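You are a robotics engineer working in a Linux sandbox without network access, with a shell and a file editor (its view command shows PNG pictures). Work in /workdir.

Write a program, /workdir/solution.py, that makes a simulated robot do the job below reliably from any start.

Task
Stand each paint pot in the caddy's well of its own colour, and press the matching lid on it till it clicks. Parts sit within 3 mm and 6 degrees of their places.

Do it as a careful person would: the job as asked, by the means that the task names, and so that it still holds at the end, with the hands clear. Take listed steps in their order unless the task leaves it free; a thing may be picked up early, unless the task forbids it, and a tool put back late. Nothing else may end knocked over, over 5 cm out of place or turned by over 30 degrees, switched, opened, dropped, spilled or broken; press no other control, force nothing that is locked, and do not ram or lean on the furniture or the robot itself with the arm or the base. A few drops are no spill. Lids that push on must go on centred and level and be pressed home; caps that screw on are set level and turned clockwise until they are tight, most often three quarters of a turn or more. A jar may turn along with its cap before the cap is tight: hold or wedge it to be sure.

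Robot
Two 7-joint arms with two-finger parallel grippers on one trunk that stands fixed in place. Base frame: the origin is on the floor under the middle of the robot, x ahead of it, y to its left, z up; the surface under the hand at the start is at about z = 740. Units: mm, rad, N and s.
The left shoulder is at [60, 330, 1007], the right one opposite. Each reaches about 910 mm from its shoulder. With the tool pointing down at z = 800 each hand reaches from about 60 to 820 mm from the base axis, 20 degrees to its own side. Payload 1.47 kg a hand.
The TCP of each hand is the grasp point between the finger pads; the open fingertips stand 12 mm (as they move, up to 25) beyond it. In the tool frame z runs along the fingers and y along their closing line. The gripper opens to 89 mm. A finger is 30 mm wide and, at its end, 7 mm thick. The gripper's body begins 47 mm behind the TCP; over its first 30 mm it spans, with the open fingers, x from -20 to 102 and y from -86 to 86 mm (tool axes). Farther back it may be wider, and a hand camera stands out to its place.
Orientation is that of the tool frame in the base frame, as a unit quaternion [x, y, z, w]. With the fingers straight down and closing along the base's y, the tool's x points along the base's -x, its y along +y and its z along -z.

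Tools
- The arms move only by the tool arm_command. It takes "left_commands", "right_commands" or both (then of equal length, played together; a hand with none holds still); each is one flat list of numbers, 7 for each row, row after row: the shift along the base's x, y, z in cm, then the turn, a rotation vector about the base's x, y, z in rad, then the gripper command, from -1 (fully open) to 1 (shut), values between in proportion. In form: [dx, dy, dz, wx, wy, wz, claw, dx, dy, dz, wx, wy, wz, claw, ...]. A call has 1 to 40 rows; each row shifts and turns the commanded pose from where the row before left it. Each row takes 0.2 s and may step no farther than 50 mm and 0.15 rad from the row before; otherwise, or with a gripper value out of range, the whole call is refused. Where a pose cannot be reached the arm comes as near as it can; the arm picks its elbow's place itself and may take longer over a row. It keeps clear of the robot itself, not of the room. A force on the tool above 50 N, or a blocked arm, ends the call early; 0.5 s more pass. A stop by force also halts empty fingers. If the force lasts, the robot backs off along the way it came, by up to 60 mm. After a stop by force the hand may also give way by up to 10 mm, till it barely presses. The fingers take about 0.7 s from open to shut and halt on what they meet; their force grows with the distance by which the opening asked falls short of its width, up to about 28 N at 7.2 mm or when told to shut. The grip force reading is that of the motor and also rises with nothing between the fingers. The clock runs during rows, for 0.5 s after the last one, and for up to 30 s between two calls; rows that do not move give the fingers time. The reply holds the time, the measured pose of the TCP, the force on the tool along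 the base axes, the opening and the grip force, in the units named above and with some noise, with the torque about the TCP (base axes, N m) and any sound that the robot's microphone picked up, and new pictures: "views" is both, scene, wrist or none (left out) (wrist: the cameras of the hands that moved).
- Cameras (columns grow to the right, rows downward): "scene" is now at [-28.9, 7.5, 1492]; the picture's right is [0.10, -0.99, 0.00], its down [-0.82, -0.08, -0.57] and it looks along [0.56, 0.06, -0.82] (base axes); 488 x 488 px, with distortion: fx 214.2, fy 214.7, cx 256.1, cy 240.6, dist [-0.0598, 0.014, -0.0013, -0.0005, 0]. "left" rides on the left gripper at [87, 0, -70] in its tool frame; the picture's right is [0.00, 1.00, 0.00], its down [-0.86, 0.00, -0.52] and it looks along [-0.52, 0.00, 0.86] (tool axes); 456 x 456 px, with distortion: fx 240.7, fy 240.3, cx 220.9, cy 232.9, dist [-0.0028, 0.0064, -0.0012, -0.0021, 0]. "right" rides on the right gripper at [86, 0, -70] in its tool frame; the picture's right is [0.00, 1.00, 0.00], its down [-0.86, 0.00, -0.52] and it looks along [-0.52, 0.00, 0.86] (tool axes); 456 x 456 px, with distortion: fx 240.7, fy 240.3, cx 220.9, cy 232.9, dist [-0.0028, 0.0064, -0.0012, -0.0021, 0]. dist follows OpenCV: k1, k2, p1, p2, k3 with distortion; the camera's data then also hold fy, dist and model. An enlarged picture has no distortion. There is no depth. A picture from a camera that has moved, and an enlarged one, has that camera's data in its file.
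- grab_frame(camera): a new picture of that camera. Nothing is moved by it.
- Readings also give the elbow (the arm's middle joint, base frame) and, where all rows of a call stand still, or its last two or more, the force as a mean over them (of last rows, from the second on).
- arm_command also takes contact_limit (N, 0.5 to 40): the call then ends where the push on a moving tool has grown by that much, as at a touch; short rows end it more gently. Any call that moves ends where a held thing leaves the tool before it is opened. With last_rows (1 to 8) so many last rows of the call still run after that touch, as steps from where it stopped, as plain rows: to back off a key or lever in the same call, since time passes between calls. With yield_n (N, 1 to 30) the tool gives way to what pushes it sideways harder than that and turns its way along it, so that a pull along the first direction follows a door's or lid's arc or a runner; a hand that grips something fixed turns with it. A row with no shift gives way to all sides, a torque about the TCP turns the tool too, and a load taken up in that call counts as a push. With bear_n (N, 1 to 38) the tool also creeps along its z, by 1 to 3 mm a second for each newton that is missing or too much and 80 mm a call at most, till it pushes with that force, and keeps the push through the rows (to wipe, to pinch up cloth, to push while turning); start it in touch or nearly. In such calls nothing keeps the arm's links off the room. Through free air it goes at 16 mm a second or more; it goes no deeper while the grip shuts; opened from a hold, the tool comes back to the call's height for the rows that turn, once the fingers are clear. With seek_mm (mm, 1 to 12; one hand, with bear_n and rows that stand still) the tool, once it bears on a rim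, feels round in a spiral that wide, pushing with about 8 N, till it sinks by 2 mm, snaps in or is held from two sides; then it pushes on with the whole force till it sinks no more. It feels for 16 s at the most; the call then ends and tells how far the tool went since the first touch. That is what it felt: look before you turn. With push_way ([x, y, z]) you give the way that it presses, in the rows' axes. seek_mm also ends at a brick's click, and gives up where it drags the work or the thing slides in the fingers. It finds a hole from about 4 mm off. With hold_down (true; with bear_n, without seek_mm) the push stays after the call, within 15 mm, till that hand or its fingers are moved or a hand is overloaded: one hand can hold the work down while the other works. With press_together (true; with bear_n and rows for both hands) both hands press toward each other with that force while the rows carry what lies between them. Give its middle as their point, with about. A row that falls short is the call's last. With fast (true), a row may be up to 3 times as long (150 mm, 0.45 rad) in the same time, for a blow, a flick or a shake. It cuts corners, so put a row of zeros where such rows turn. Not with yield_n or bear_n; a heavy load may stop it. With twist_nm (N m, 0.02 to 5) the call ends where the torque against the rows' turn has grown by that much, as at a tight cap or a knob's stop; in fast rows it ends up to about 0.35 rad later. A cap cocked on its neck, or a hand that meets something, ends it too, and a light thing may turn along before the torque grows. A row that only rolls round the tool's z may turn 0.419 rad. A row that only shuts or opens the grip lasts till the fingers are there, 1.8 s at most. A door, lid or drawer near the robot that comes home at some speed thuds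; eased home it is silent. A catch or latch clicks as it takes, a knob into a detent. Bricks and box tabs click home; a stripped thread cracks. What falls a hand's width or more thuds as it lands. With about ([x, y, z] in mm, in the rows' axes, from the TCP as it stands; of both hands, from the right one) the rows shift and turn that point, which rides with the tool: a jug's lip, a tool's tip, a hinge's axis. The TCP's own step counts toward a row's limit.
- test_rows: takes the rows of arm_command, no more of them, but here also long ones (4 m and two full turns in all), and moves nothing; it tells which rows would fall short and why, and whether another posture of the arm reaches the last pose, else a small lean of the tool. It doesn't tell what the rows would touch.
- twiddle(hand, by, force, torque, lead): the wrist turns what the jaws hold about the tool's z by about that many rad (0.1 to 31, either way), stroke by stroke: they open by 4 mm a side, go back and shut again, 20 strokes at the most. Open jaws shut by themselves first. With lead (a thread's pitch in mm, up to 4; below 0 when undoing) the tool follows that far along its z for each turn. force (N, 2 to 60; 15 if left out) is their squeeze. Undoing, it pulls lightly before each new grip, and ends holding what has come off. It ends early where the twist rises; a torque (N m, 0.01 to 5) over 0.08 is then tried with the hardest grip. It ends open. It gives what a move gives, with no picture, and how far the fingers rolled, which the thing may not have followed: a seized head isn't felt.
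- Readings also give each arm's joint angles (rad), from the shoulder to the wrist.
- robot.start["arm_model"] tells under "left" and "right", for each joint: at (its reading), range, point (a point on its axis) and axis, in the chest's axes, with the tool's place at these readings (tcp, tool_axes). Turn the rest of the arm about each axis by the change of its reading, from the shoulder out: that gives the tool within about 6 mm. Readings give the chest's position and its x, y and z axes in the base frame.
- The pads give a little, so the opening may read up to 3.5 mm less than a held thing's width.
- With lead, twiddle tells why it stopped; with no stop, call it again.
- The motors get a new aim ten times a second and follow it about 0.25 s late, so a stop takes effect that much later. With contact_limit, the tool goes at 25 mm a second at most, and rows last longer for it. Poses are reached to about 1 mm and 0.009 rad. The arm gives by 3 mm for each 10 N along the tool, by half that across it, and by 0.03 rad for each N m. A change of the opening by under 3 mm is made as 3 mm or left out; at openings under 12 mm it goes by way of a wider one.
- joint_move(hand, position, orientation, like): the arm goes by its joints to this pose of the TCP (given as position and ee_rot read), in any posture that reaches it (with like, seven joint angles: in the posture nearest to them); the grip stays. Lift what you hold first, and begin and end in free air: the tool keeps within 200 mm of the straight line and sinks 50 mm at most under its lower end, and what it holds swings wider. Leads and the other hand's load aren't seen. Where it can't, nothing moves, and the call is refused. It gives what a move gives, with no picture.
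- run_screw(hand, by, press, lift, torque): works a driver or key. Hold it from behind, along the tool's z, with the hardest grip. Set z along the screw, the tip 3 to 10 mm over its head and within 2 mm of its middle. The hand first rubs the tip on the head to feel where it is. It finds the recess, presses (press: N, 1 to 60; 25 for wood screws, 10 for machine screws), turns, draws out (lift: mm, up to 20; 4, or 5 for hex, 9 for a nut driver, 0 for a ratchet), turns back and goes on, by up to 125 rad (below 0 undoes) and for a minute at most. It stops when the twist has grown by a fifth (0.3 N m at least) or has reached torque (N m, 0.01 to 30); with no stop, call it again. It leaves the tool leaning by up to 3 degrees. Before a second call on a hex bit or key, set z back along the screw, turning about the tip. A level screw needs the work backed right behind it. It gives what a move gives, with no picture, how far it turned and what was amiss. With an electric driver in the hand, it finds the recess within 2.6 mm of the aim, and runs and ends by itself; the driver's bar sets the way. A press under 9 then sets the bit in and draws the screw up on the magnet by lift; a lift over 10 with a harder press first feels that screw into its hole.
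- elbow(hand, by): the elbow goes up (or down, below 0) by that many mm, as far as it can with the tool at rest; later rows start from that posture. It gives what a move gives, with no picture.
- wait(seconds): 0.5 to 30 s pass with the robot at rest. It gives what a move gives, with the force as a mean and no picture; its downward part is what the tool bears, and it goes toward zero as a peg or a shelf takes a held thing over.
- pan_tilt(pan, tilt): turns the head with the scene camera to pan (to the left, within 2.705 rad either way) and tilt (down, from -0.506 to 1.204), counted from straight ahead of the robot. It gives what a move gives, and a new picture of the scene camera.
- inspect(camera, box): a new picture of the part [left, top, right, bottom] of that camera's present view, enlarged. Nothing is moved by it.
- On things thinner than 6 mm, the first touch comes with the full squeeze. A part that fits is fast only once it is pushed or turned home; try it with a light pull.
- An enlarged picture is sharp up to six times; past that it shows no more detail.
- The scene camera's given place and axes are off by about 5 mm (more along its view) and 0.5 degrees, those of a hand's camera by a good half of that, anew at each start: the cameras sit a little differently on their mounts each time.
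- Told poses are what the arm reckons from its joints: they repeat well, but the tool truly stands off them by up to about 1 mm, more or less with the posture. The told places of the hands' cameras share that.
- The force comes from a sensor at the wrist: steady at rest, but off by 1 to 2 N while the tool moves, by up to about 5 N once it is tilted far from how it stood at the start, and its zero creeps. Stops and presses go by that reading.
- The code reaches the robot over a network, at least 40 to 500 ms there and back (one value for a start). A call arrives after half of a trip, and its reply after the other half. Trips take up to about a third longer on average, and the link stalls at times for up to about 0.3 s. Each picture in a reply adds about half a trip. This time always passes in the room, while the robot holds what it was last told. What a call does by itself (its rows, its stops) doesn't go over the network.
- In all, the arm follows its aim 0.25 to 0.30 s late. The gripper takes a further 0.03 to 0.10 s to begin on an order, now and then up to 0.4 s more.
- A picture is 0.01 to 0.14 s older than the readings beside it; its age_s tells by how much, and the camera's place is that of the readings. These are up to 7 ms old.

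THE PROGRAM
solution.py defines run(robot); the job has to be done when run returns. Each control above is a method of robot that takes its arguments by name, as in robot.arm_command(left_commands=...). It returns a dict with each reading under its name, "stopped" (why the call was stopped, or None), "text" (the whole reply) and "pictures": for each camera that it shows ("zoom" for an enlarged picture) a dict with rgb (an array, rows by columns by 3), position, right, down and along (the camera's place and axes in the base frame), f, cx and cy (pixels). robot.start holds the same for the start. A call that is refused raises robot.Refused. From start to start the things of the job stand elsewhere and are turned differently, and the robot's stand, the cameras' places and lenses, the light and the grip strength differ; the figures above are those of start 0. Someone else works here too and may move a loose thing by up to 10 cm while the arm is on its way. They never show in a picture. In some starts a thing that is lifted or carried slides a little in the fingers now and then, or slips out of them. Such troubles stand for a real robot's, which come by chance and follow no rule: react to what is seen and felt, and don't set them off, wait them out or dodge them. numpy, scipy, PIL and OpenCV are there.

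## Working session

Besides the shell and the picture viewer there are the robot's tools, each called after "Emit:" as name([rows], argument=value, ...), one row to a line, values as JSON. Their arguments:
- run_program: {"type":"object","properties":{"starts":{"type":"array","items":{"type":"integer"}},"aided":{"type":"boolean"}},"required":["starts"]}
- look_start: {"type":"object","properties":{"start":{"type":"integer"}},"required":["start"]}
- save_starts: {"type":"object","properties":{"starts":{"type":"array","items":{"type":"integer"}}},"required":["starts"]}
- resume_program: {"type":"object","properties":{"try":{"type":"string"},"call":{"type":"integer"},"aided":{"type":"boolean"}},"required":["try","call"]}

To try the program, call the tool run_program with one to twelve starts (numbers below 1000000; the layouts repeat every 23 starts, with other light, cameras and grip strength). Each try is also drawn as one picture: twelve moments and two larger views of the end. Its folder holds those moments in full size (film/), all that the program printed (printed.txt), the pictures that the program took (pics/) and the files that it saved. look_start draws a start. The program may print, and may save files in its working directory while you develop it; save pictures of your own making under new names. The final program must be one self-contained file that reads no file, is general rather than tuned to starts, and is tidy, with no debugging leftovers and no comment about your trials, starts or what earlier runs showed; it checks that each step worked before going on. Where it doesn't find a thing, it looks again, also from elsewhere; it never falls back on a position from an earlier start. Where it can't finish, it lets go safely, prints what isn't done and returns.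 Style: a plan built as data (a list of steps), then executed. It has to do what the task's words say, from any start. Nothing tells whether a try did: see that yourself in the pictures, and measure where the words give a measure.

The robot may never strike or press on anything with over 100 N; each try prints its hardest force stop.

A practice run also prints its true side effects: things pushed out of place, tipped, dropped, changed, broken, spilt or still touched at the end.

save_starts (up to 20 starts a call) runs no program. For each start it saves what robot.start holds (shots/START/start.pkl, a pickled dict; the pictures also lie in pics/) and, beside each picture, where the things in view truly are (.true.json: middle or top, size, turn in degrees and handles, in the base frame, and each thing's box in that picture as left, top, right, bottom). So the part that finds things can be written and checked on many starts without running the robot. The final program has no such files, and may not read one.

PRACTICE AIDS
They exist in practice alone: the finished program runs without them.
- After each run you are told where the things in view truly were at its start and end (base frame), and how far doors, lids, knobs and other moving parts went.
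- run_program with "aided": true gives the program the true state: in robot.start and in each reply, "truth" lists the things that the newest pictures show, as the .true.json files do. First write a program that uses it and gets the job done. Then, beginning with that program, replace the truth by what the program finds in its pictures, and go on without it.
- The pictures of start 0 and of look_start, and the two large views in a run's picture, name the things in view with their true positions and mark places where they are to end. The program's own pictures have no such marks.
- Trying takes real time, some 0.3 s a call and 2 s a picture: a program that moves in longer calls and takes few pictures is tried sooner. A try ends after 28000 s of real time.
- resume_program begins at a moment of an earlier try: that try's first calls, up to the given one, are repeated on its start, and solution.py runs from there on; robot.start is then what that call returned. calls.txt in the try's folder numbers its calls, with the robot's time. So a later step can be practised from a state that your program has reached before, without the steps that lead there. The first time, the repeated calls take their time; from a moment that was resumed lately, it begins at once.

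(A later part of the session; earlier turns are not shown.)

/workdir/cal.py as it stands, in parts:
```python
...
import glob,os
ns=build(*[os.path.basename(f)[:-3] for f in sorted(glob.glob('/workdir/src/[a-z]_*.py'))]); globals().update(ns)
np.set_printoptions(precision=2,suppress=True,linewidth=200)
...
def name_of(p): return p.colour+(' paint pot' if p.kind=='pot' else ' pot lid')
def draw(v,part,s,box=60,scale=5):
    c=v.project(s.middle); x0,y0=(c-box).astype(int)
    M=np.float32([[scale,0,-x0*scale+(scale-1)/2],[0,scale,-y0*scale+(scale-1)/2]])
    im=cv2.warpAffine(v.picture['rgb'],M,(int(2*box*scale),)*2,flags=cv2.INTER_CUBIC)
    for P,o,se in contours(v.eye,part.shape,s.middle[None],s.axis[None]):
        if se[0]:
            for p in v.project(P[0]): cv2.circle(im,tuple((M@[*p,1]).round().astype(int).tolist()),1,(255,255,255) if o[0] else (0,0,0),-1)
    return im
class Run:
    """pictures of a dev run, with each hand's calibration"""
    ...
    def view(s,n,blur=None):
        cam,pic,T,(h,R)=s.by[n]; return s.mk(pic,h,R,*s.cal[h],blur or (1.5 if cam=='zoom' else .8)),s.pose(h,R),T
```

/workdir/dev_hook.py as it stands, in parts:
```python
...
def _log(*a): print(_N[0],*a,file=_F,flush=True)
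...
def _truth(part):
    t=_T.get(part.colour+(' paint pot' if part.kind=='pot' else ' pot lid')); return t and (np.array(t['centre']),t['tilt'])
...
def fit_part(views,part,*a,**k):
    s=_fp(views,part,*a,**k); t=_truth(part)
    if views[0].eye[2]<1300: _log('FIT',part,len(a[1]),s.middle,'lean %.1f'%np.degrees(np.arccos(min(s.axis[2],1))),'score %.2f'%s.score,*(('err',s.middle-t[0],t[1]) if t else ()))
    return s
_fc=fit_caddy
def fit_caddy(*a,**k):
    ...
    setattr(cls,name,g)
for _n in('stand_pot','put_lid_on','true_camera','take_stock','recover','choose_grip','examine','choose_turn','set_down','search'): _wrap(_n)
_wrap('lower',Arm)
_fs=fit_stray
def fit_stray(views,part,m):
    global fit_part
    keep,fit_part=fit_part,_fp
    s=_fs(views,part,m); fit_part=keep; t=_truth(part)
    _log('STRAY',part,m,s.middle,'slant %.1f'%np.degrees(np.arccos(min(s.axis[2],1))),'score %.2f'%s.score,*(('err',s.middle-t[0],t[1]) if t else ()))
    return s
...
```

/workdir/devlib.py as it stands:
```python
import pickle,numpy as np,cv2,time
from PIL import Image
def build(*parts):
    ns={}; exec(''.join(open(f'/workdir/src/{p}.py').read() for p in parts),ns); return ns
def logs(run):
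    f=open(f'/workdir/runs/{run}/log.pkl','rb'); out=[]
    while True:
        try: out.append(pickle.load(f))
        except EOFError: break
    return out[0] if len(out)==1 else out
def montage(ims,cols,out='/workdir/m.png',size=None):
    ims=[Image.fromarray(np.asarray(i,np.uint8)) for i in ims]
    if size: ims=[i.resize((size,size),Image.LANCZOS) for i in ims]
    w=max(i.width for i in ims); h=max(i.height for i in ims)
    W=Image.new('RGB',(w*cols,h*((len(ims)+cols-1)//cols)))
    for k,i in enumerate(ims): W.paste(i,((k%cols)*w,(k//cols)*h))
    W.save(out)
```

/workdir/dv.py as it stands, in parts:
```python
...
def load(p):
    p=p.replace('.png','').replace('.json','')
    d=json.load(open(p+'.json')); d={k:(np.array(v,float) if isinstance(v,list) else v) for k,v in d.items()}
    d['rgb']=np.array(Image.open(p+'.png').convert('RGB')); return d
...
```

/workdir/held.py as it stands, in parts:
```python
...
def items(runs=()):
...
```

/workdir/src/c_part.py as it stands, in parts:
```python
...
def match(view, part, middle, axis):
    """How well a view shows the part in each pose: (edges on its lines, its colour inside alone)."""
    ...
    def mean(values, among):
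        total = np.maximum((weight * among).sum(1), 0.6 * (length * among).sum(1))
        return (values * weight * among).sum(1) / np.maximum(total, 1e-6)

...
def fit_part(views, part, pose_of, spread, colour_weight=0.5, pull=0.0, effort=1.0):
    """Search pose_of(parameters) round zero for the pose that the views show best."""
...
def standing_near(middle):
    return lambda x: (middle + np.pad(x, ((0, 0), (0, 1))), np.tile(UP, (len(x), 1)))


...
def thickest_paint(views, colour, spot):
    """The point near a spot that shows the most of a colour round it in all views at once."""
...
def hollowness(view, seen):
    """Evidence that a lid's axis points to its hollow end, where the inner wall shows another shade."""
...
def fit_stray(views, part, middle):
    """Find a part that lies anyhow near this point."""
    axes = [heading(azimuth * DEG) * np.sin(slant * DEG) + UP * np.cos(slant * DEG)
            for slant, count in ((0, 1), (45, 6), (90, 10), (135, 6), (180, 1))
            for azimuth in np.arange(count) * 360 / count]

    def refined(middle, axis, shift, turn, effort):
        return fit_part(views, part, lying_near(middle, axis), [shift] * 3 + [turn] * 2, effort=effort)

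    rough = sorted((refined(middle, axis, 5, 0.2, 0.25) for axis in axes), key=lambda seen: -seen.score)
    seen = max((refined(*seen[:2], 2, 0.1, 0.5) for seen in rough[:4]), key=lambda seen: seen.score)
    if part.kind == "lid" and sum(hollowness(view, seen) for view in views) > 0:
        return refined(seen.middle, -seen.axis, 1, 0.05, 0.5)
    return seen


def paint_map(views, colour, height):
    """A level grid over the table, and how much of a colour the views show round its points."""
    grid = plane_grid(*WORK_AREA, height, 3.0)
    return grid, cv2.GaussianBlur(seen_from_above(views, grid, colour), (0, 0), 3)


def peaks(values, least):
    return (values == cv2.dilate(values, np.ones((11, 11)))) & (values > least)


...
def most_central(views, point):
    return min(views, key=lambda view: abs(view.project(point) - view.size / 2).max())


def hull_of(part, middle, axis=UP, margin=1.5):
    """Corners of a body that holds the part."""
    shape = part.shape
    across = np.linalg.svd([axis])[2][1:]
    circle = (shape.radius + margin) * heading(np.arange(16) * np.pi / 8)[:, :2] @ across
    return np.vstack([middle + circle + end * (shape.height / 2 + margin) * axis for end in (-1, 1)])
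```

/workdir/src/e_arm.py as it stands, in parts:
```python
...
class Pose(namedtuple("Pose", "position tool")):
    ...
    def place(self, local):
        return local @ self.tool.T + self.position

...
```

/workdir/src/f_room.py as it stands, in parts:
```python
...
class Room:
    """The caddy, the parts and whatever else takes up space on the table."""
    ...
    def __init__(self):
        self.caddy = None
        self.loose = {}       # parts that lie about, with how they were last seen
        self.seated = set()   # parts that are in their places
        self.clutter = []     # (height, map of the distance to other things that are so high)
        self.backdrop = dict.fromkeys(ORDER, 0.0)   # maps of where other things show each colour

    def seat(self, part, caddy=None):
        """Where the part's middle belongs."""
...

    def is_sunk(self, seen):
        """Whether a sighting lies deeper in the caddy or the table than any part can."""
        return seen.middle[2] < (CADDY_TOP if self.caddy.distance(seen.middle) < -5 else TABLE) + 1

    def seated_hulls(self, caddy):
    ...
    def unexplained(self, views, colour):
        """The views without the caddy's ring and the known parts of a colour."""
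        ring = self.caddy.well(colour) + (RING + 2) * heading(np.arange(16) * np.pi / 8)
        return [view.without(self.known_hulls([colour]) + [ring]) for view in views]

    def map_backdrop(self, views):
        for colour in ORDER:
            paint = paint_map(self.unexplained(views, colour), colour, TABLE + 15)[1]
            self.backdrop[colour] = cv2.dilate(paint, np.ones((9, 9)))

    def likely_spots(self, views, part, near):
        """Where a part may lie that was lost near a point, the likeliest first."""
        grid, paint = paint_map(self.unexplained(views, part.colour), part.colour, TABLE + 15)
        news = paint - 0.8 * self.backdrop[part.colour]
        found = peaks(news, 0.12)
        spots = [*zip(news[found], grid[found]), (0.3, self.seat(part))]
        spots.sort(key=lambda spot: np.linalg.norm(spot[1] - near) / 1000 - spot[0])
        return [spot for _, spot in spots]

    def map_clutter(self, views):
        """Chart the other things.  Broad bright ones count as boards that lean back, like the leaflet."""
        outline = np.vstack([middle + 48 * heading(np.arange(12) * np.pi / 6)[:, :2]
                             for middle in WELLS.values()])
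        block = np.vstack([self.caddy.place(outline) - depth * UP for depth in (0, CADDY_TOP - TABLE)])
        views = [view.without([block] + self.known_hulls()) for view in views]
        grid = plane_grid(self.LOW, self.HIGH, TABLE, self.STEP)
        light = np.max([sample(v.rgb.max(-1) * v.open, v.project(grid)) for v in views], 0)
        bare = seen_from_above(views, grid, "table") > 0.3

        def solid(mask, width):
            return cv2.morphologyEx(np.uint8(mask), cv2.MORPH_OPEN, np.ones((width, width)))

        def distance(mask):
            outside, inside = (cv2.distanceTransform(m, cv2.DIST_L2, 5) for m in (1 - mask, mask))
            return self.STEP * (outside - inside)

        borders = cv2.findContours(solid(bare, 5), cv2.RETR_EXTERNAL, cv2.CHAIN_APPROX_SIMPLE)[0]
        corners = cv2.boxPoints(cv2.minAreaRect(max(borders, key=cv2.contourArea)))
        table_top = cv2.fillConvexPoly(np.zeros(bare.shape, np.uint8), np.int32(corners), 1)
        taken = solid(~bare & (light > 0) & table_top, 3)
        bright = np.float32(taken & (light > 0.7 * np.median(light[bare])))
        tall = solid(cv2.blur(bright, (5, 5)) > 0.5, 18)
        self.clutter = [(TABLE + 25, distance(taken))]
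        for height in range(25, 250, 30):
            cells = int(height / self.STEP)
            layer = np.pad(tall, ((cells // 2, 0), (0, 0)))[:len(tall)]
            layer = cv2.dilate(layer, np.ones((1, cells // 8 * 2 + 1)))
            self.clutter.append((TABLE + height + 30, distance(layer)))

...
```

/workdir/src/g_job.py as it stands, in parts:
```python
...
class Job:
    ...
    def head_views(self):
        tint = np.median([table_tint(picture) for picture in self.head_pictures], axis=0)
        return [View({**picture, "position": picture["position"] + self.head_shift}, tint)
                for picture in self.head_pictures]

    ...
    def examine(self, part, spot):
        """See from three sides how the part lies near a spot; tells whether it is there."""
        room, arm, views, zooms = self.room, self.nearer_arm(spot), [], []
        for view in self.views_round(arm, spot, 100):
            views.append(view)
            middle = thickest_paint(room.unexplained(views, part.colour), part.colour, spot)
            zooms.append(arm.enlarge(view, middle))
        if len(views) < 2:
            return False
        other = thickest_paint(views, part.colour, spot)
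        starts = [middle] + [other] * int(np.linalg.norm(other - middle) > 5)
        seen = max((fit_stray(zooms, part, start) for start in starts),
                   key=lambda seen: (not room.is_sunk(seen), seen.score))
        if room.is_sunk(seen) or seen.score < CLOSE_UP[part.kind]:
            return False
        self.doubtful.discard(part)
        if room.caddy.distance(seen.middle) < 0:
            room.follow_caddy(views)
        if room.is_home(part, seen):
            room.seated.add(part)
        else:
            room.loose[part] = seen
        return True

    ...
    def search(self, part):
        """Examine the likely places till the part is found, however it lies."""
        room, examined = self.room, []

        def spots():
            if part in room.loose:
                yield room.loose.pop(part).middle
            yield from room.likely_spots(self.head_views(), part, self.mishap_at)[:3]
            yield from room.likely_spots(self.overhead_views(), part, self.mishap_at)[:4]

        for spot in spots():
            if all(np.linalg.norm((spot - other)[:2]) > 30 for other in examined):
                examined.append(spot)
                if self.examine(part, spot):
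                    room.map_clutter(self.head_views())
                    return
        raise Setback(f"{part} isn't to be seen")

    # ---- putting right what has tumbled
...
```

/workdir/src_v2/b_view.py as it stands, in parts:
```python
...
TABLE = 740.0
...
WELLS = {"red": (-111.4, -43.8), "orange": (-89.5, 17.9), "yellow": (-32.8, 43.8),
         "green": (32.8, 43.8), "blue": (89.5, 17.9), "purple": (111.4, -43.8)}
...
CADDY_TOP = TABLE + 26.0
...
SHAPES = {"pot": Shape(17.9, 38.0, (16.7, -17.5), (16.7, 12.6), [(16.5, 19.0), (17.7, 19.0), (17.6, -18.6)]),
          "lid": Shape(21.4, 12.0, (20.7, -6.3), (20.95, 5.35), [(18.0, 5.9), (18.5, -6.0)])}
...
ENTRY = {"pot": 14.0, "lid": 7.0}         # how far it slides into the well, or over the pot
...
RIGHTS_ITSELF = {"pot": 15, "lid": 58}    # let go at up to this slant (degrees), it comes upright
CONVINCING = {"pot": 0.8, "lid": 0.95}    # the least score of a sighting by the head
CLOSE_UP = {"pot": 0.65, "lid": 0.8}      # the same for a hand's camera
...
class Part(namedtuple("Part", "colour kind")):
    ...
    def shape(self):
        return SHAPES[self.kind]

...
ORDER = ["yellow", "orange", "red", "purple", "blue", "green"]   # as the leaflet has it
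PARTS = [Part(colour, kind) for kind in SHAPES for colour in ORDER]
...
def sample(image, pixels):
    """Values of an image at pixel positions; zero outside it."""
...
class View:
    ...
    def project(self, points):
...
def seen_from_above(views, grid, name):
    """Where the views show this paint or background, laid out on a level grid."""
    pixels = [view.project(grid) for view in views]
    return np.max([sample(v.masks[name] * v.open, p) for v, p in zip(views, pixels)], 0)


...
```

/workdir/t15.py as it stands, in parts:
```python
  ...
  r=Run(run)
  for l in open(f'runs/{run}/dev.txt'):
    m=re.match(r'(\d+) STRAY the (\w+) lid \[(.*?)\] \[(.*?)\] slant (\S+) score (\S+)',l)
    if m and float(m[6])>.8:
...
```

View /workdir/m.png

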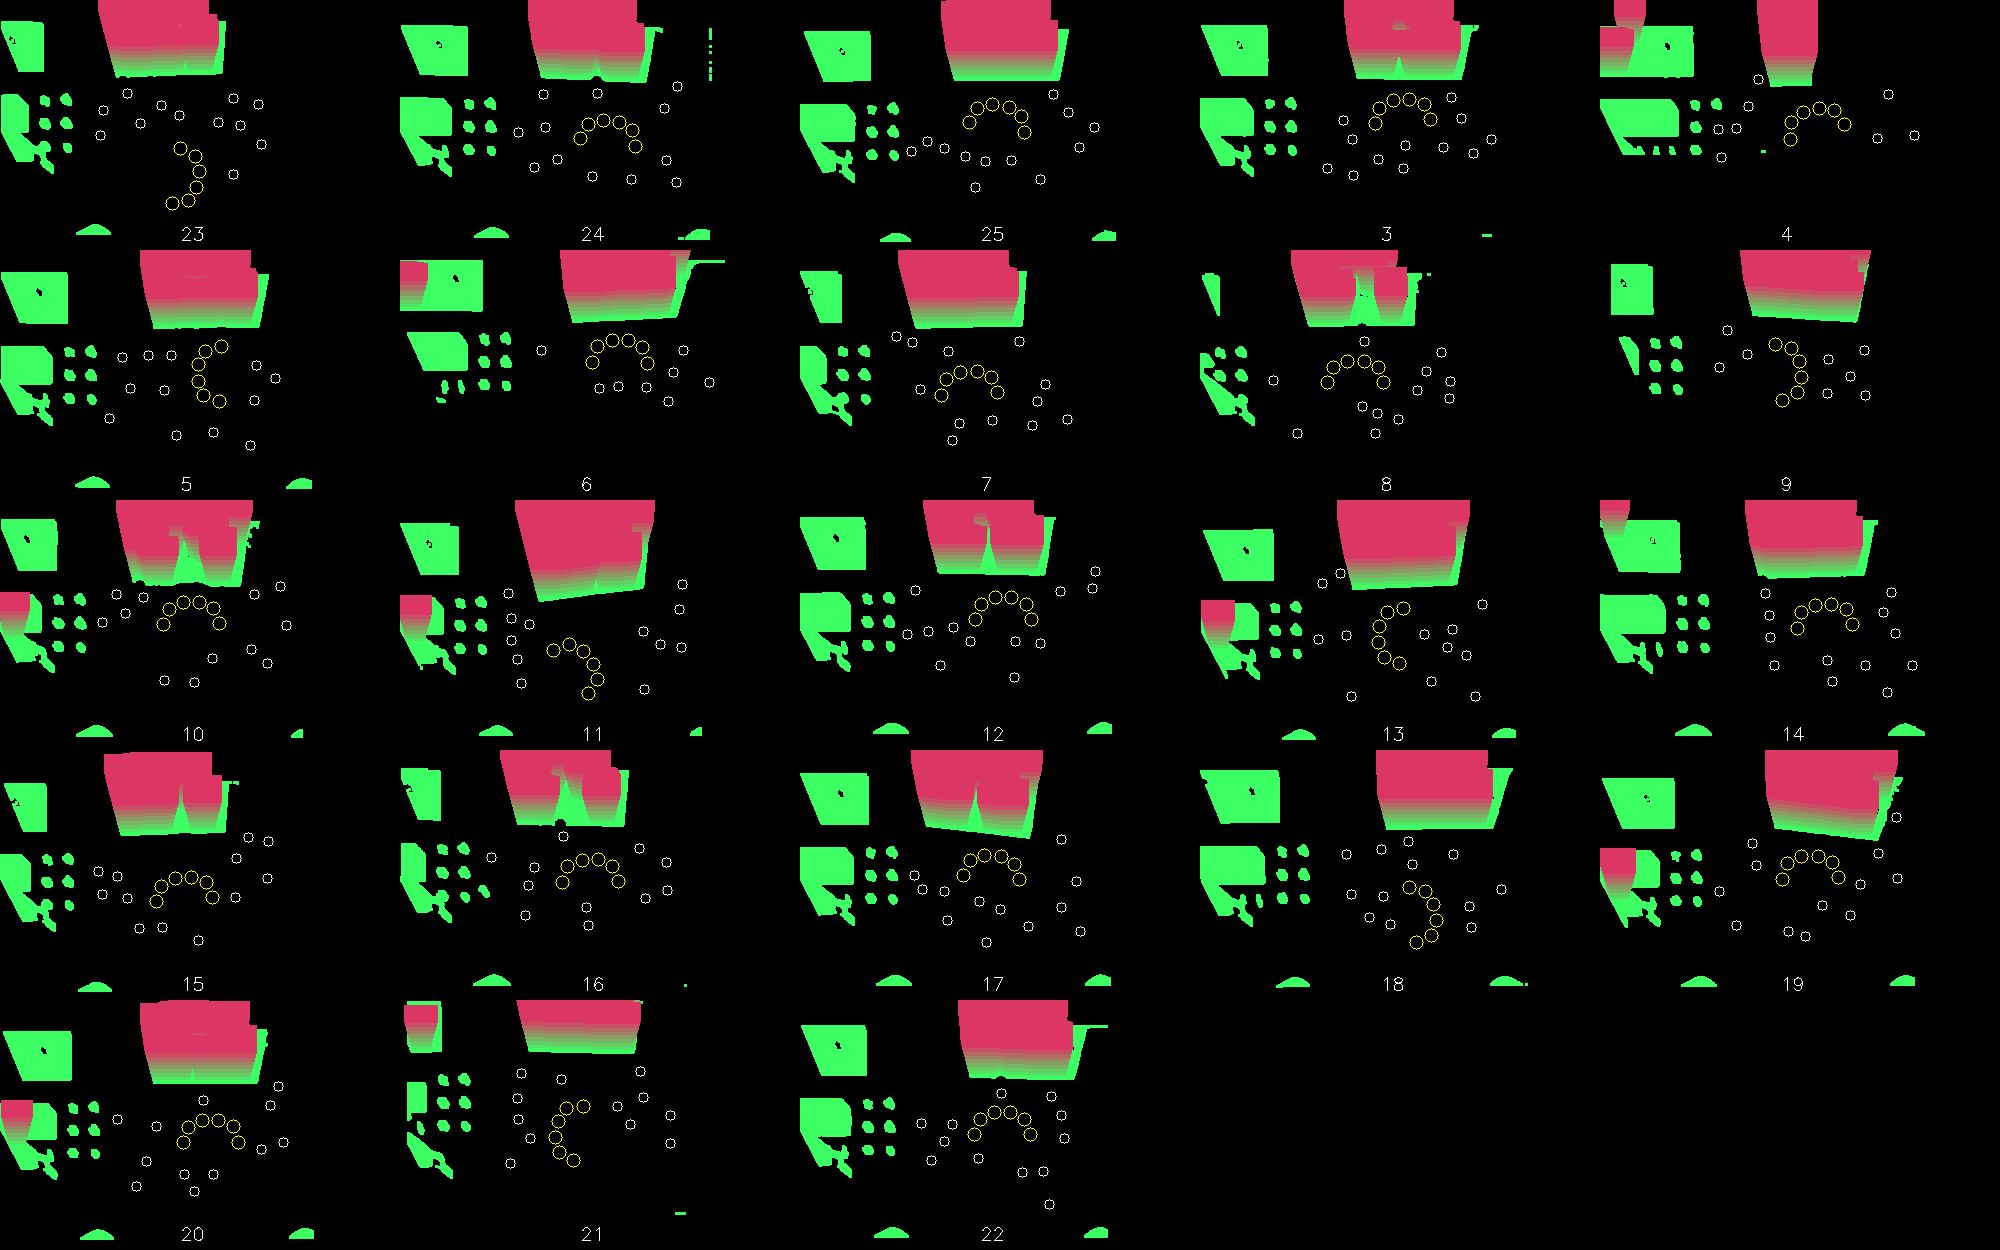

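```bash
cd /workdir && grep STOCK runs/015_start16/dev.txt | head -2 | cut -c1-260; for r in runs/01[457]_start*; do grep STOCK $r/dev.txt | sed -n 2p | python -c "
import sys,re
l=sys.stdin.read(); d=eval(l[l.index('{'):l.index('}')+1]); print('$r'[5:],len(d),'pots',sorted(v for k,v in d.items() if k[3]=='p')[:2],'lids',sorted(v for k,v in d.items() if k[3]=='l')[:1], l[l.index('}')+1:].strip())"; done
```

```text
9 STOCK {'yelp': 0.94, 'orap': 0.98, 'redp': 1.12, 'purp': 1.03, 'blup': 0.98, 'yell': 1.23, 'oral': 1.24, 'redl': 1.2, 'purl': 1.13, 'blul': 1.09, 'grel': 1.09} [0. 0. 0.]
22 STOCK {'yelp': 0.94, 'orap': 0.98, 'redp': 1.12, 'purp': 1.03, 'blup': 0.98, 'yell': 1.23, 'oral': 1.24, 'redl': 1.2, 'purl': 1.13, 'blul': 1.09, 'grel': 1.09} [-14.3  -4.4   0. ]
014_start10 12 pots [0.95, 0.96] lids [1.08] [-11.8   8.1   0. ]
014_start11 12 pots [0.94, 1.02] lids [1.09] [-5.6  5.4  0. ]
015_start12 12 pots [0.96, 1.01] lids [1.1] [-22.3  -5.3   0. ]
015_start13 12 pots [0.98, 0.98] lids [1.14] [ 7.5 12.2  0. ]
015_start14 12 pots [0.99, 1.02] lids [1.09] [-12.9   3.4   0. ]
015_start15 12 pots [0.96, 1.0] lids [1.15] [17.9 -0.   0. ]
015_start16 11 pots [0.94, 0.98] lids [1.09] [-14.3  -4.4   0. ]
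015_start17 12 pots [0.91, 0.98] lids [1.13] [-7.  -3.1  0. ]
017_start18 12 pots [0.98, 0.98] lids [1.06] [-8.8  1.   0. ]
017_start19 12 pots [0.94, 1.01] lids [1.11] [ 2.7 11.   0. ]
017_start20 12 pots [0.99, 1.02] lids [1.14] [10.   4.2  0. ]
017_start21 12 pots [0.98, 0.98] lids [1.13] [ 1.3 -6.1  0. ]
017_start22 12 pots [0.92, 0.97] lids [1.13] [ 3.6 -9.5  0. ]
017_start23 12 pots [0.91, 0.95] lids [1.11] [-10.4   2.    0. ]
017_start24 12 pots [0.93, 1.02] lids [1.15] [ 5.6 -4.8  0. ]
017_start25 12 pots [1.0, 1.05] lids [1.17] [16.2  3.2  0. ]
```

```bash
cd /workdir && cat > t19.py <<'E'
from cal import *
st=pickle.load(open('shots/0/start.pkl','rb'))
class Rb: start=st
def heads(run):
    f=open(f'runs/{run}/log.pkl','rb'); Z=[]
    while len(Z)<6:
        e=pickle.load(f)
        if e[1]=='zoom': Z.append(e[2])
    return Z,e[3]
ims=[]
for run in sorted(os.path.basename(r) for r in glob.glob('runs/01[457]_*')):
    J=Job(Rb()); J.head_pictures,T=heads(run); V=J.head_views(); out=[]
    for part in PARTS[:6]:
        c=np.array(T[name_of(part)]['centre'],float); grid,paint=paint_map(V,part.colour,759.)
        near=np.linalg.norm(grid-c,axis=-1)<35; out.append(paint[near].max())
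        if paint[near].max()<0.55:
            sp=grid[near][paint[near].argmax()]; v=most_central(V,sp); s=fit_part([v],part,standing_near(sp),[8,8]); ims.append(draw(v,part,s,30,5)); 
            m=v.masks[part.colour]; x,y=v.project(s.middle).astype(int); ims.append(cv2.resize(np.dstack([m[max(y-30,0):y+30,max(x-30,0):x+30]*255]*3),(300,300)))
            print('  ',part,round(paint[near].max(),2),round(s.score,2),v.chroma[y-2:y+3,x-2:x+3].mean((0,1)))
    print(run,np.array(out))
montage(ims[:24],6)
E
python t19.py
```

```text
Traceback (most recent call last):
  File "/workdir/t19.py", line 12, in <module>
    J=Job(Rb()); J.head_pictures,T=heads(run); V=J.head_views(); out=[]
                                   ~~~~~^^^^^
  File "/workdir/t19.py", line 7, in heads
    e=pickle.load(f)
EOFError: Ran out of input
```

```bash
cd /workdir && sed -i "s#glob.glob('runs/01\[457\]_\*'))#glob.glob('runs/01[457]_*') if os.path.exists(r+'/log.pkl') and os.path.getsize(r+'/log.pkl')>1e7)#" t19.py && sed -i "s#        if e\[1\]=='zoom': Z.append(e\[2\])#        if isinstance(e,list): return [q[2] for q in e[1:7]],e[6][3]\n        if e[1]=='zoom': Z.append(e[2])#" t19.py && python t19.py
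```

```text
014_start10 [0.84 0.89 0.93 0.94 0.94 0.93]
014_start11 [0.87 0.9  0.91 0.94 0.94 0.91]
015_start12 [0.86 0.9  0.93 0.94 0.94 0.94]
015_start13 [0.88 0.9  0.92 0.93 0.93 0.92]
015_start14 [0.87 0.9  0.93 0.94 0.94 0.93]
015_start15 [0.86 0.89 0.92 0.93 0.93 0.91]
015_start16 [0.89 0.89 0.93 0.94 0.94 0.91]
015_start17 [0.87 0.91 0.91 0.93 0.93 0.93]
017_start18 [0.89 0.91 0.93 0.94 0.93 0.94]
017_start19 [0.89 0.89 0.91 0.93 0.92 0.93]
017_start20 [0.88 0.88 0.93 0.92 0.92 0.92]
017_start21 [0.89 0.89 0.93 0.94 0.93 0.93]
017_start22 [0.89 0.91 0.93 0.94 0.93 0.93]
017_start23 [0.88 0.92 0.93 0.94 0.94 0.92]
017_start24 [0.87 0.92 0.93 0.94 0.93 0.93]
017_start25 [0.87 0.91 0.92 0.93 0.93 0.93]Traceback (most recent call last):
  File "/workdir/t19.py", line 22, in <module>
    montage(ims[:24],6)
    ~~~~~~~^^^^^^^^^^^^
  File "/workdir/devlib.py", line 14, in montage
    w=max(i.width for i in ims); h=max(i.height for i in ims)
ValueError: max() iterable argument is empty
```

```bash
cd /workdir && cat >> t19.py <<'E'
E
python - <<'E'
src=open('/workdir/t19.py').read(); exec(src[:src.index('ims=[]')])
J=Job(Rb()); J.head_pictures,T=heads('015_start16'); V=J.head_views(); part=Part('green','pot'); c=np.array(T[name_of(part)]['centre'],float); print(c)
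grid,paint=paint_map(V,'green',759.); table = cv2.GaussianBlur(seen_from_above(V, grid, "table"), (0, 0), 8)
pk=peaks(paint,.4); print(grid[pk],paint[pk],table[pk]); ims=[]
for sp in grid[pk]:
    if np.linalg.norm(sp-c)<40:
        for v in V:
            if abs(v.project(sp)-v.size/2).max()<v.size/2:
                s=fit_part([v],part,standing_near(sp),[8,8]); print(s, v.project(sp)); ims.append(draw(v,part,s,40,6))
montage(ims,3)
E
```

```text
[552. 440. 759.]
[[ 572.  452.  759.]
 [ 689. -262.  759.]
 [ 704.    5.  759.]
 [ 959.  -31.  759.]
 [ 971.  125.  759.]] [0.91 0.97 0.85 0.81 0.78] [0.65 0.59 0.04 0.01 0.01]
Sighting(middle=array([566.89, 449.42, 759.  ]), axis=array([0., 0., 1.]), score=np.float64(0.7861706563792142)) [250.67 124.23]
Sighting(middle=array([566.36, 448.45, 759.  ]), axis=array([0., 0., 1.]), score=np.float64(0.861298396186652)) [150.27 367.89]
```

View /workdir/m.png

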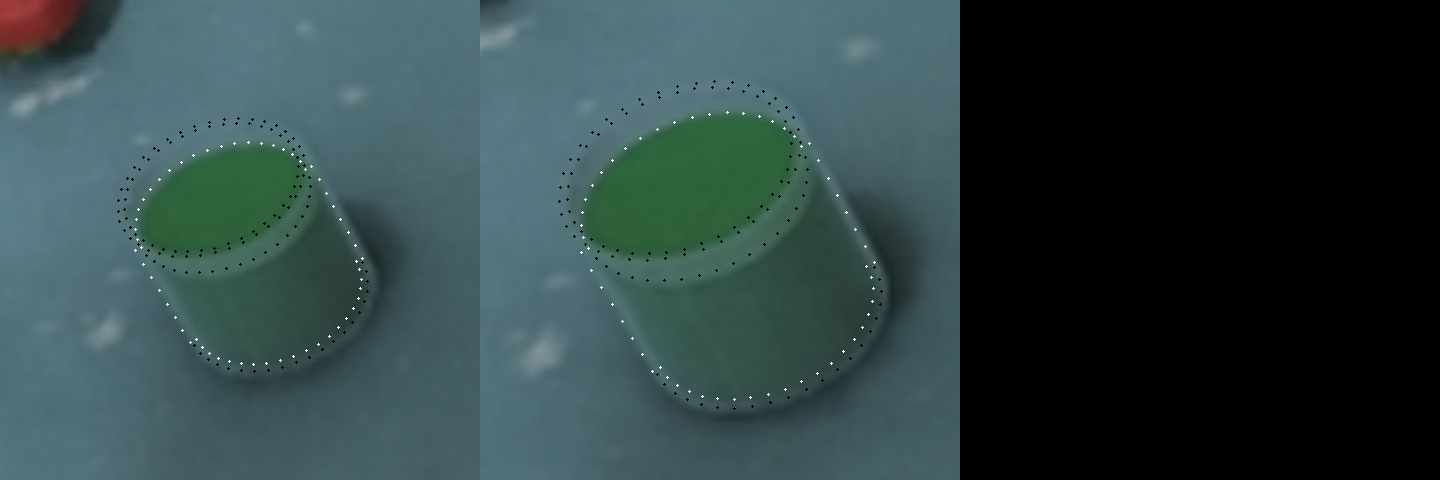

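```bash
cd /workdir && cat > ed.py <<'E'
def sub(p,a,b):
    p='/workdir/src/'+p+'.py'
    s=open(p).read(); assert s.count(a)==1,(p,a,s.count(a)); open(p,'w').write(s.replace(a,b))
E
python - <<'E'
from ed import *
sub('b_view','CONVINCING = {"pot": 0.8, "lid": 0.95}    #','CONVINCING = {"pot": 0.7, "lid": 0.92}    #')
sub('f_room','''        light = np.max([sample(v.rgb.max(-1) * v.open, v.project(grid)) for v in views], 0)
''','''        shown = np.max([sample(view.open, view.project(grid)) for view in views], 0) > 0
''')
sub('f_room','''        taken = solid(~bare & (light > 0) & table_top, 3)
        bright = np.float32(taken & (light > 0.7 * np.median(light[bare])))
        tall = solid(cv2.blur(bright, (5, 5)) > 0.5, 18)
''','''        taken = solid(~bare & shown & table_top, 3)
        tall = solid(cv2.blur(np.float32(taken), (7, 7)) > 0.5, 20)
''')
sub('f_room','Broad bright ones count','Broad ones count')
sub('f_room','''        spots.sort(key=lambda spot: np.linalg.norm(spot[1] - near) / 1000 - spot[0])
        return [spot for _, spot in spots]
''','''
        def doubt(strength, spot):
            misses = sum(np.linalg.norm((spot - miss)[:2]) < 30 for miss in self.misses[part])
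            return np.linalg.norm(spot - near) / 1000 + 0.3 * misses - strength

        return [spot for _, spot in sorted(spots, key=lambda pair: doubt(*pair))]
''')
sub('f_room','''        self.backdrop = dict.fromkeys(ORDER, 0.0)   # maps of where other things show each colour
''','''        self.backdrop = dict.fromkeys(ORDER, 0.0)    # maps of where other things show each colour
        self.misses = {part: [] for part in PARTS}   # where each part was looked for in vain
''')
sub('f_room','''            paint = paint_map(self.unexplained(views, colour), colour, TABLE + 15)[1]
            self.backdrop[colour] = cv2.dilate(paint, np.ones((9, 9)))
''','''            if all(Part(colour, kind) in self.loose for kind in SHAPES):
                paint = paint_map(self.unexplained(views, colour), colour, TABLE + 15)[1]
                self.backdrop[colour] = cv2.dilate(paint, np.ones((9, 9)))
''')
sub('g_job','''                    room.map_clutter(self.head_views())
                    return
''','''                    room.map_clutter(self.head_views())
                    return
                room.misses[part].append(spot)
''')
E
timeout 570 python t18.py 2>&1 | grep -v "\[\]$" | cut -c1-400
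cat > t20.py <<'E'
from cal import *
import sys
def trial(R,n,part,spot,seated):
    room=Room(); room.caddy=R.caddy; room.seated=set(seated)
    ns_=[k for k in R.by if n-12<k<=n]; views=[R.view(k)[0] for k in ns_ if R.by[k][0]!='zoom']; zooms=[R.view(k)[0] for k in ns_ if R.by[k][0]=='zoom']; T=R.by[n][2][name_of(part)]
    spot=np.array(spot,float); a=thickest_paint(room.unexplained(views,part.colour),part.colour,spot); b=thickest_paint(views,part.colour,spot)
    print(part,len(views),'true',T['centre'],T['tilt'],'starts',a,b)
    for s0 in(a,b):
        s=fit_stray(zooms,part,s0); print('   ',s.middle-T['centre'],round(np.degrees(np.arccos(s.axis[2]))),round(s.score,2),room.is_sunk(s))
    return [draw(z,part,fit_stray(zooms,part,a),150,1.2) for z in zooms]
ims=trial(Run('017_start22'),63,Part('yellow','pot'),(689,-28,755),[])
ims+=trial(Run('017_start24'),394,Part('red','lid'),(590,41,755),PARTS[:8])
ims+=trial(Run('017_start19'),242,Part('green','pot'),(727,-62,771),PARTS[:5])
montage(ims,3)
E
python t20.py
```

```text
008_start4 [3, 3] ['the yellow pot MISSING', 'the orange pot MISSING', 'the yellow lid MISSING']
008_start6 [3, 3] ['the yellow pot MISSING', 'the orange pot MISSING', 'the blue pot MISSING', 'the green pot MISSING']
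008_start9 [3, 3] ['the orange pot MISSING', 'the red pot MISSING', 'the purple pot MISSING', 'the orange lid MISSING']
017_start19 [3, 3] ['purple-lid pick r tilt 45 swing 30 gap -0']
the yellow pot 3 true [670.0, -27.0, 785.0] 0 starts [671. -28. 773.] [698.   5. 767.]
    [ 1.23 -0.43 -6.26] 178 0.94 False
    [ 33.08  36.65 -23.6 ] 136 0.5 True
the red lid 3 true [574.0, 50.0, 784.0] 38 starts [566.  50. 776.] [593.  68. 770.]
    [-0.15  0.86 -0.21] 37 0.91 False
    [ 25.65  30.39 -21.61] 36 0.51 True
the green pot 3 true [349.0, 236.0, 18.0] 90 starts [727. -62. 758.] [727. -62. 758.]
    [ 377.11 -297.13  729.28] 7 0.73 True
    [ 377.11 -297.13  729.28] 7 0.73 True
```

View /workdir/m.png

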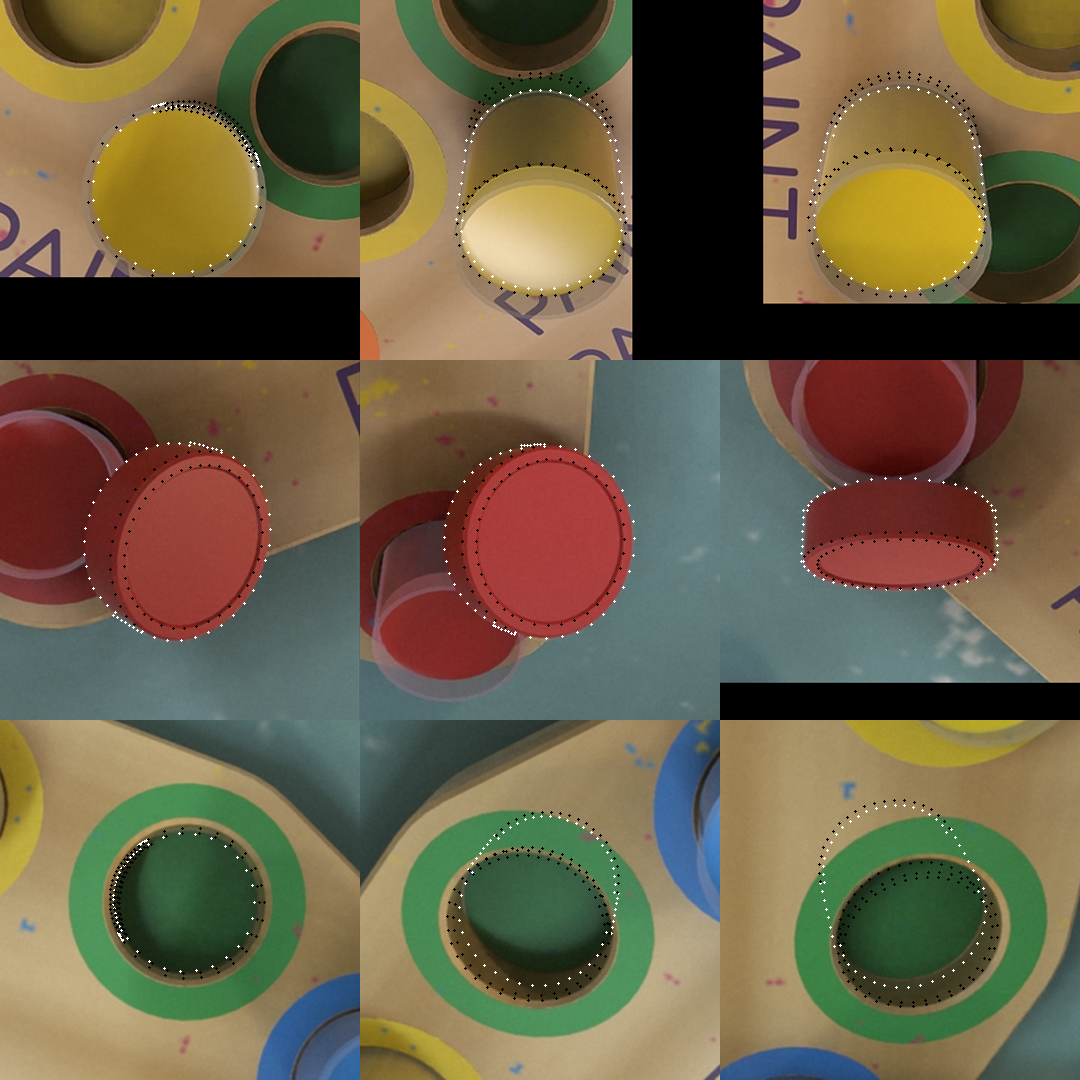

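```bash
cd /workdir && python - <<'E'
from ed import *
sub('c_part','''    """Find a part that lies anyhow near this point."""''','''    """The ways in which a part may lie near this point."""''')
sub('c_part','''    if part.kind == "lid" and sum(hollowness(view, seen) for view in views) > 0:
        return refined(seen.middle, -seen.axis, 1, 0.05, 0.5)
    return seen
''','''    flipped = refined(seen.middle + (part.shape.foot[1] + part.shape.head[1]) * seen.axis, -seen.axis, 1, 0.05, 0.5)
    if part.kind == "pot":
        return [seen, flipped]
    return [flipped if sum(hollowness(view, seen) for view in views) > 0 else seen]
''')
sub('f_room','''    def is_sunk(self, seen):
        """Whether a sighting lies deeper in the caddy or the table than any part can."""
        return seen.middle[2] < (CADDY_TOP if self.caddy.distance(seen.middle) < -5 else TABLE) + 1
''','''    def is_possible(self, part, seen):
        """Whether a sighting keeps out of the caddy's wood and the table."""
        hull = hull_of(part, seen.middle, seen.axis, -3)
        wells = self.caddy.place(list(WELLS.values()))
        in_well = np.linalg.norm((hull[:, None] - wells)[..., :2], axis=-1).min(1) < 22
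        floor = np.where(self.caddy.distance(hull) < -4, CADDY_TOP - ENTRY["pot"] * in_well, TABLE)
        return (hull[:, 2] > floor).all()
''')
sub('g_job','''        seen = max((fit_stray(zooms, part, start) for start in starts),
                   key=lambda seen: (not room.is_sunk(seen), seen.score))
        if room.is_sunk(seen) or seen.score < CLOSE_UP[part.kind]:
            return False
        self.doubtful.discard(part)
''','''        found = [seen for start in starts for seen in fit_stray(zooms, part, start)
                 if seen.score > CLOSE_UP[part.kind] and room.is_possible(part, seen)]
        if not found:
            return False
        seen = max(found, key=lambda seen: seen.score)
        self.doubtful.discard(part)
''')
s=open('dev_hook.py').read()
s=s.replace("""    s=_fs(views,part,m); fit_part=keep; t=_truth(part)
    _log(""","""    S=_fs(views,part,m); fit_part=keep; t=_truth(part)
    for s in S: _log(""").replace("""if t else ()))
    return s
_init""","""if t else ()))
    return S
_init""")
open('dev_hook.py','w').write(s)
E
cat > t21.py <<'E'
# replay every examine of the given runs with the present code
from cal import *
import sys,re
for run in sys.argv[1:]:
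    R=Run(run); seen_=set(); seated=set(); cur=None; L=open(f'runs/{run}/dev.txt').read().split('\n')
    for i,l in enumerate(L):
        m=re.match(r'\d+ == (stand_pot|put_lid_on) (\w+)',l)
        if m:
            p=Part(m[2],'pot' if m[1]=='stand_pot' else 'lid'); seated=set(PARTS[:PARTS.index(p)])
        m=re.match(r'(\d+) == examine the (\w+) (\w+) \[(.*)\]',l)
        if m: cur=(int(m[1]),Part(m[2],m[3]),np.array(m[4].split(),float))
        m=re.match(r'(\d+) STRAY',l)
        if m and cur:
            n0,part,spot=cur; n=int(m[1]); cur=None
            key=(part,tuple((spot[:2]/25).round()),tuple(R.by[n][2][name_of(part)]['centre']))
            if key in seen_: continue
            seen_.add(key)
            room=Room(); room.caddy=R.caddy; room.seated=seated
            ks=[k for k in R.by if n0<k<=n]; views=[R.view(k)[0] for k in ks if R.by[k][0]!='zoom']; zooms=[R.view(k)[0] for k in ks if R.by[k][0]=='zoom']; T=R.by[n][2][name_of(part)]
            a=thickest_paint(room.unexplained(views,part.colour),part.colour,spot); b=thickest_paint(views,part.colour,spot)
            S=[s for s0 in [a]+[b]*int(np.linalg.norm(a-b)>5) for s in fit_stray(zooms,part,s0)]
            ok=[s for s in S if s.score>CLOSE_UP[part.kind] and room.is_possible(part,s)]
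            near=np.linalg.norm((spot-T['centre'])[:2])<60
            if ok:
                s=max(ok,key=lambda s:s.score); e=np.linalg.norm(s.middle-T['centre']); sl=np.degrees(np.arccos(s.axis[2]))
                print(run[4:],n,part.colour,part.kind,'BAD' if e>3 or abs(sl-T['tilt'])>8 else 'ok','err %.1f slant %.0f/%d'%(e,sl,T['tilt']),[round(float(q.score),2) for q in S],flush=True)
            else: print(run[4:],n,part.colour,part.kind,'MISSED' if near else 'none',[round(float(q.score),2) for q in S],flush=True)
E
(python t21.py 017_start18 017_start19 017_start20 017_start21 015_start12 015_start13 015_start14 > o1.txt 2>&1 &) ; python t21.py 017_start22 017_start23 017_start24 017_start25 015_start15 015_start16 015_start17 > o2.txt 2>&1; sleep 20; cat o1.txt o2.txt | grep -v " ok " | cut -c1-120; cat o1.txt o2.txt | grep -c " ok "
```

```text
Still running in the background as job /tmp/bash_jobs.1000/2a091d9ea3a6 (pid 4559).
```

```bash
cd /workdir && sleep 30; pgrep -f t21.py; cat o1.txt o2.txt | grep -v " ok " | cut -c1-110; cat o1.txt o2.txt | grep -c " ok "; cat o1.txt o2.txt | grep " ok " | grep " pot " | awk '{print $(NF-2),$(NF-1),$NF}' | tr '\n' ';' | cut -c1-1500
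```

```text
start19 242 green pot none [0.73, 0.71]
start19 556 red lid MISSED [1.07]
start19 608 purple lid MISSED [0.43]
start19 620 purple lid none [0.43]
start19 632 purple lid none [0.57]
start19 657 purple lid none [0.5]
start19 698 purple lid none [0.54]
start19 735 purple lid none [0.45]
start13 248 orange lid none [0.49]
start13 257 orange lid none [0.66]
start13 266 orange lid none [0.78, 0.48]
start13 283 orange lid none [0.65]
start22 106 yellow pot none [0.54, 0.5]
start22 180 yellow pot none [0.33, 0.35]
start22 230 yellow pot none [0.23, 0.24]
start24 420 red lid none [0.52]
start24 445 red lid none [0.52]
start24 459 red lid none [0.74]
start24 504 red lid none [0.56]
start15 156 blue pot BAD err 3.2 slant 4/0 [0.78, 0.75]
start16 79 red pot none [0.5, 0.46]
125
89/90 [0.99, 0.78];0/0 [0.81, 0.75];90/90 [1.02, 0.81];1/0 [0.92, 0.89];90/90 [0.9, 0.76];2/0 [0.96, 0.92];0/0 [0.96, 0.93];0/0 [0.98, 0.91];90/90 [0.86, 0.74];1/0 [0.96, 0.92];3/0 [0.87, 0.82];90/90 [0.95, 0.74];3/0 [0.95, 0.91];0/0 [0.9, 0.84];0/0 [0.9, 0.86];89/90 [0.92, 0.78];0/0 [0.92, 0.87];89/90 [1.07, 0.84];0/0 [1.05, 0.99];1/0 [0.9, 0.78];0/0 [1.01, 0.95];91/90 [0.9, 0.67];1/0 [0.92, 0.89];1/0 [1.01, 0.98];90/90 [0.9, 0.72];0/0 [0.95, 0.88];2/0 [0.97, 0.91];2/0 [0.9, 0.85];2/0 [0.92, 0.87];90/90 [0.98, 0.75];2/0 [0.95, 0.92];0.95, 0.5, 0.48];0.83, 0.61, 0.61];0/0 [0.92, 0.88];2/0 [0.95, 0.9];88/90 [0.88, 0.71];0/0 [0.72, 0.67];90/90 [0.96, 0.83];2/0 [1.01, 0.95];1/0 [0.96, 0.89];91/90 [0.93, 0.7];2/0 [0.91, 0.88];90/90 [0.95, 0.7];1/0 [1.02, 0.95];2/0 [1.0, 0.91];0/0 [0.76, 0.7];90/90 [1.0, 0.8];2/0 [0.93, 0.89];1/0 [0.87, 0.84];89/90 [0.8, 0.65];0/0 [0.76, 0.75];2/0 [0.86, 0.82];0.52, 0.82, 0.64];1/0 [0.94, 0.87];1/0 [0.94, 0.88];91/90 [0.78, 0.66];1/0 [0.74, 0.72];3/0 [0.96, 0.92];1/0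 [1.01, 0.97];90/90 [0.96, 0.82];1/0 [0.89, 0.86];
```

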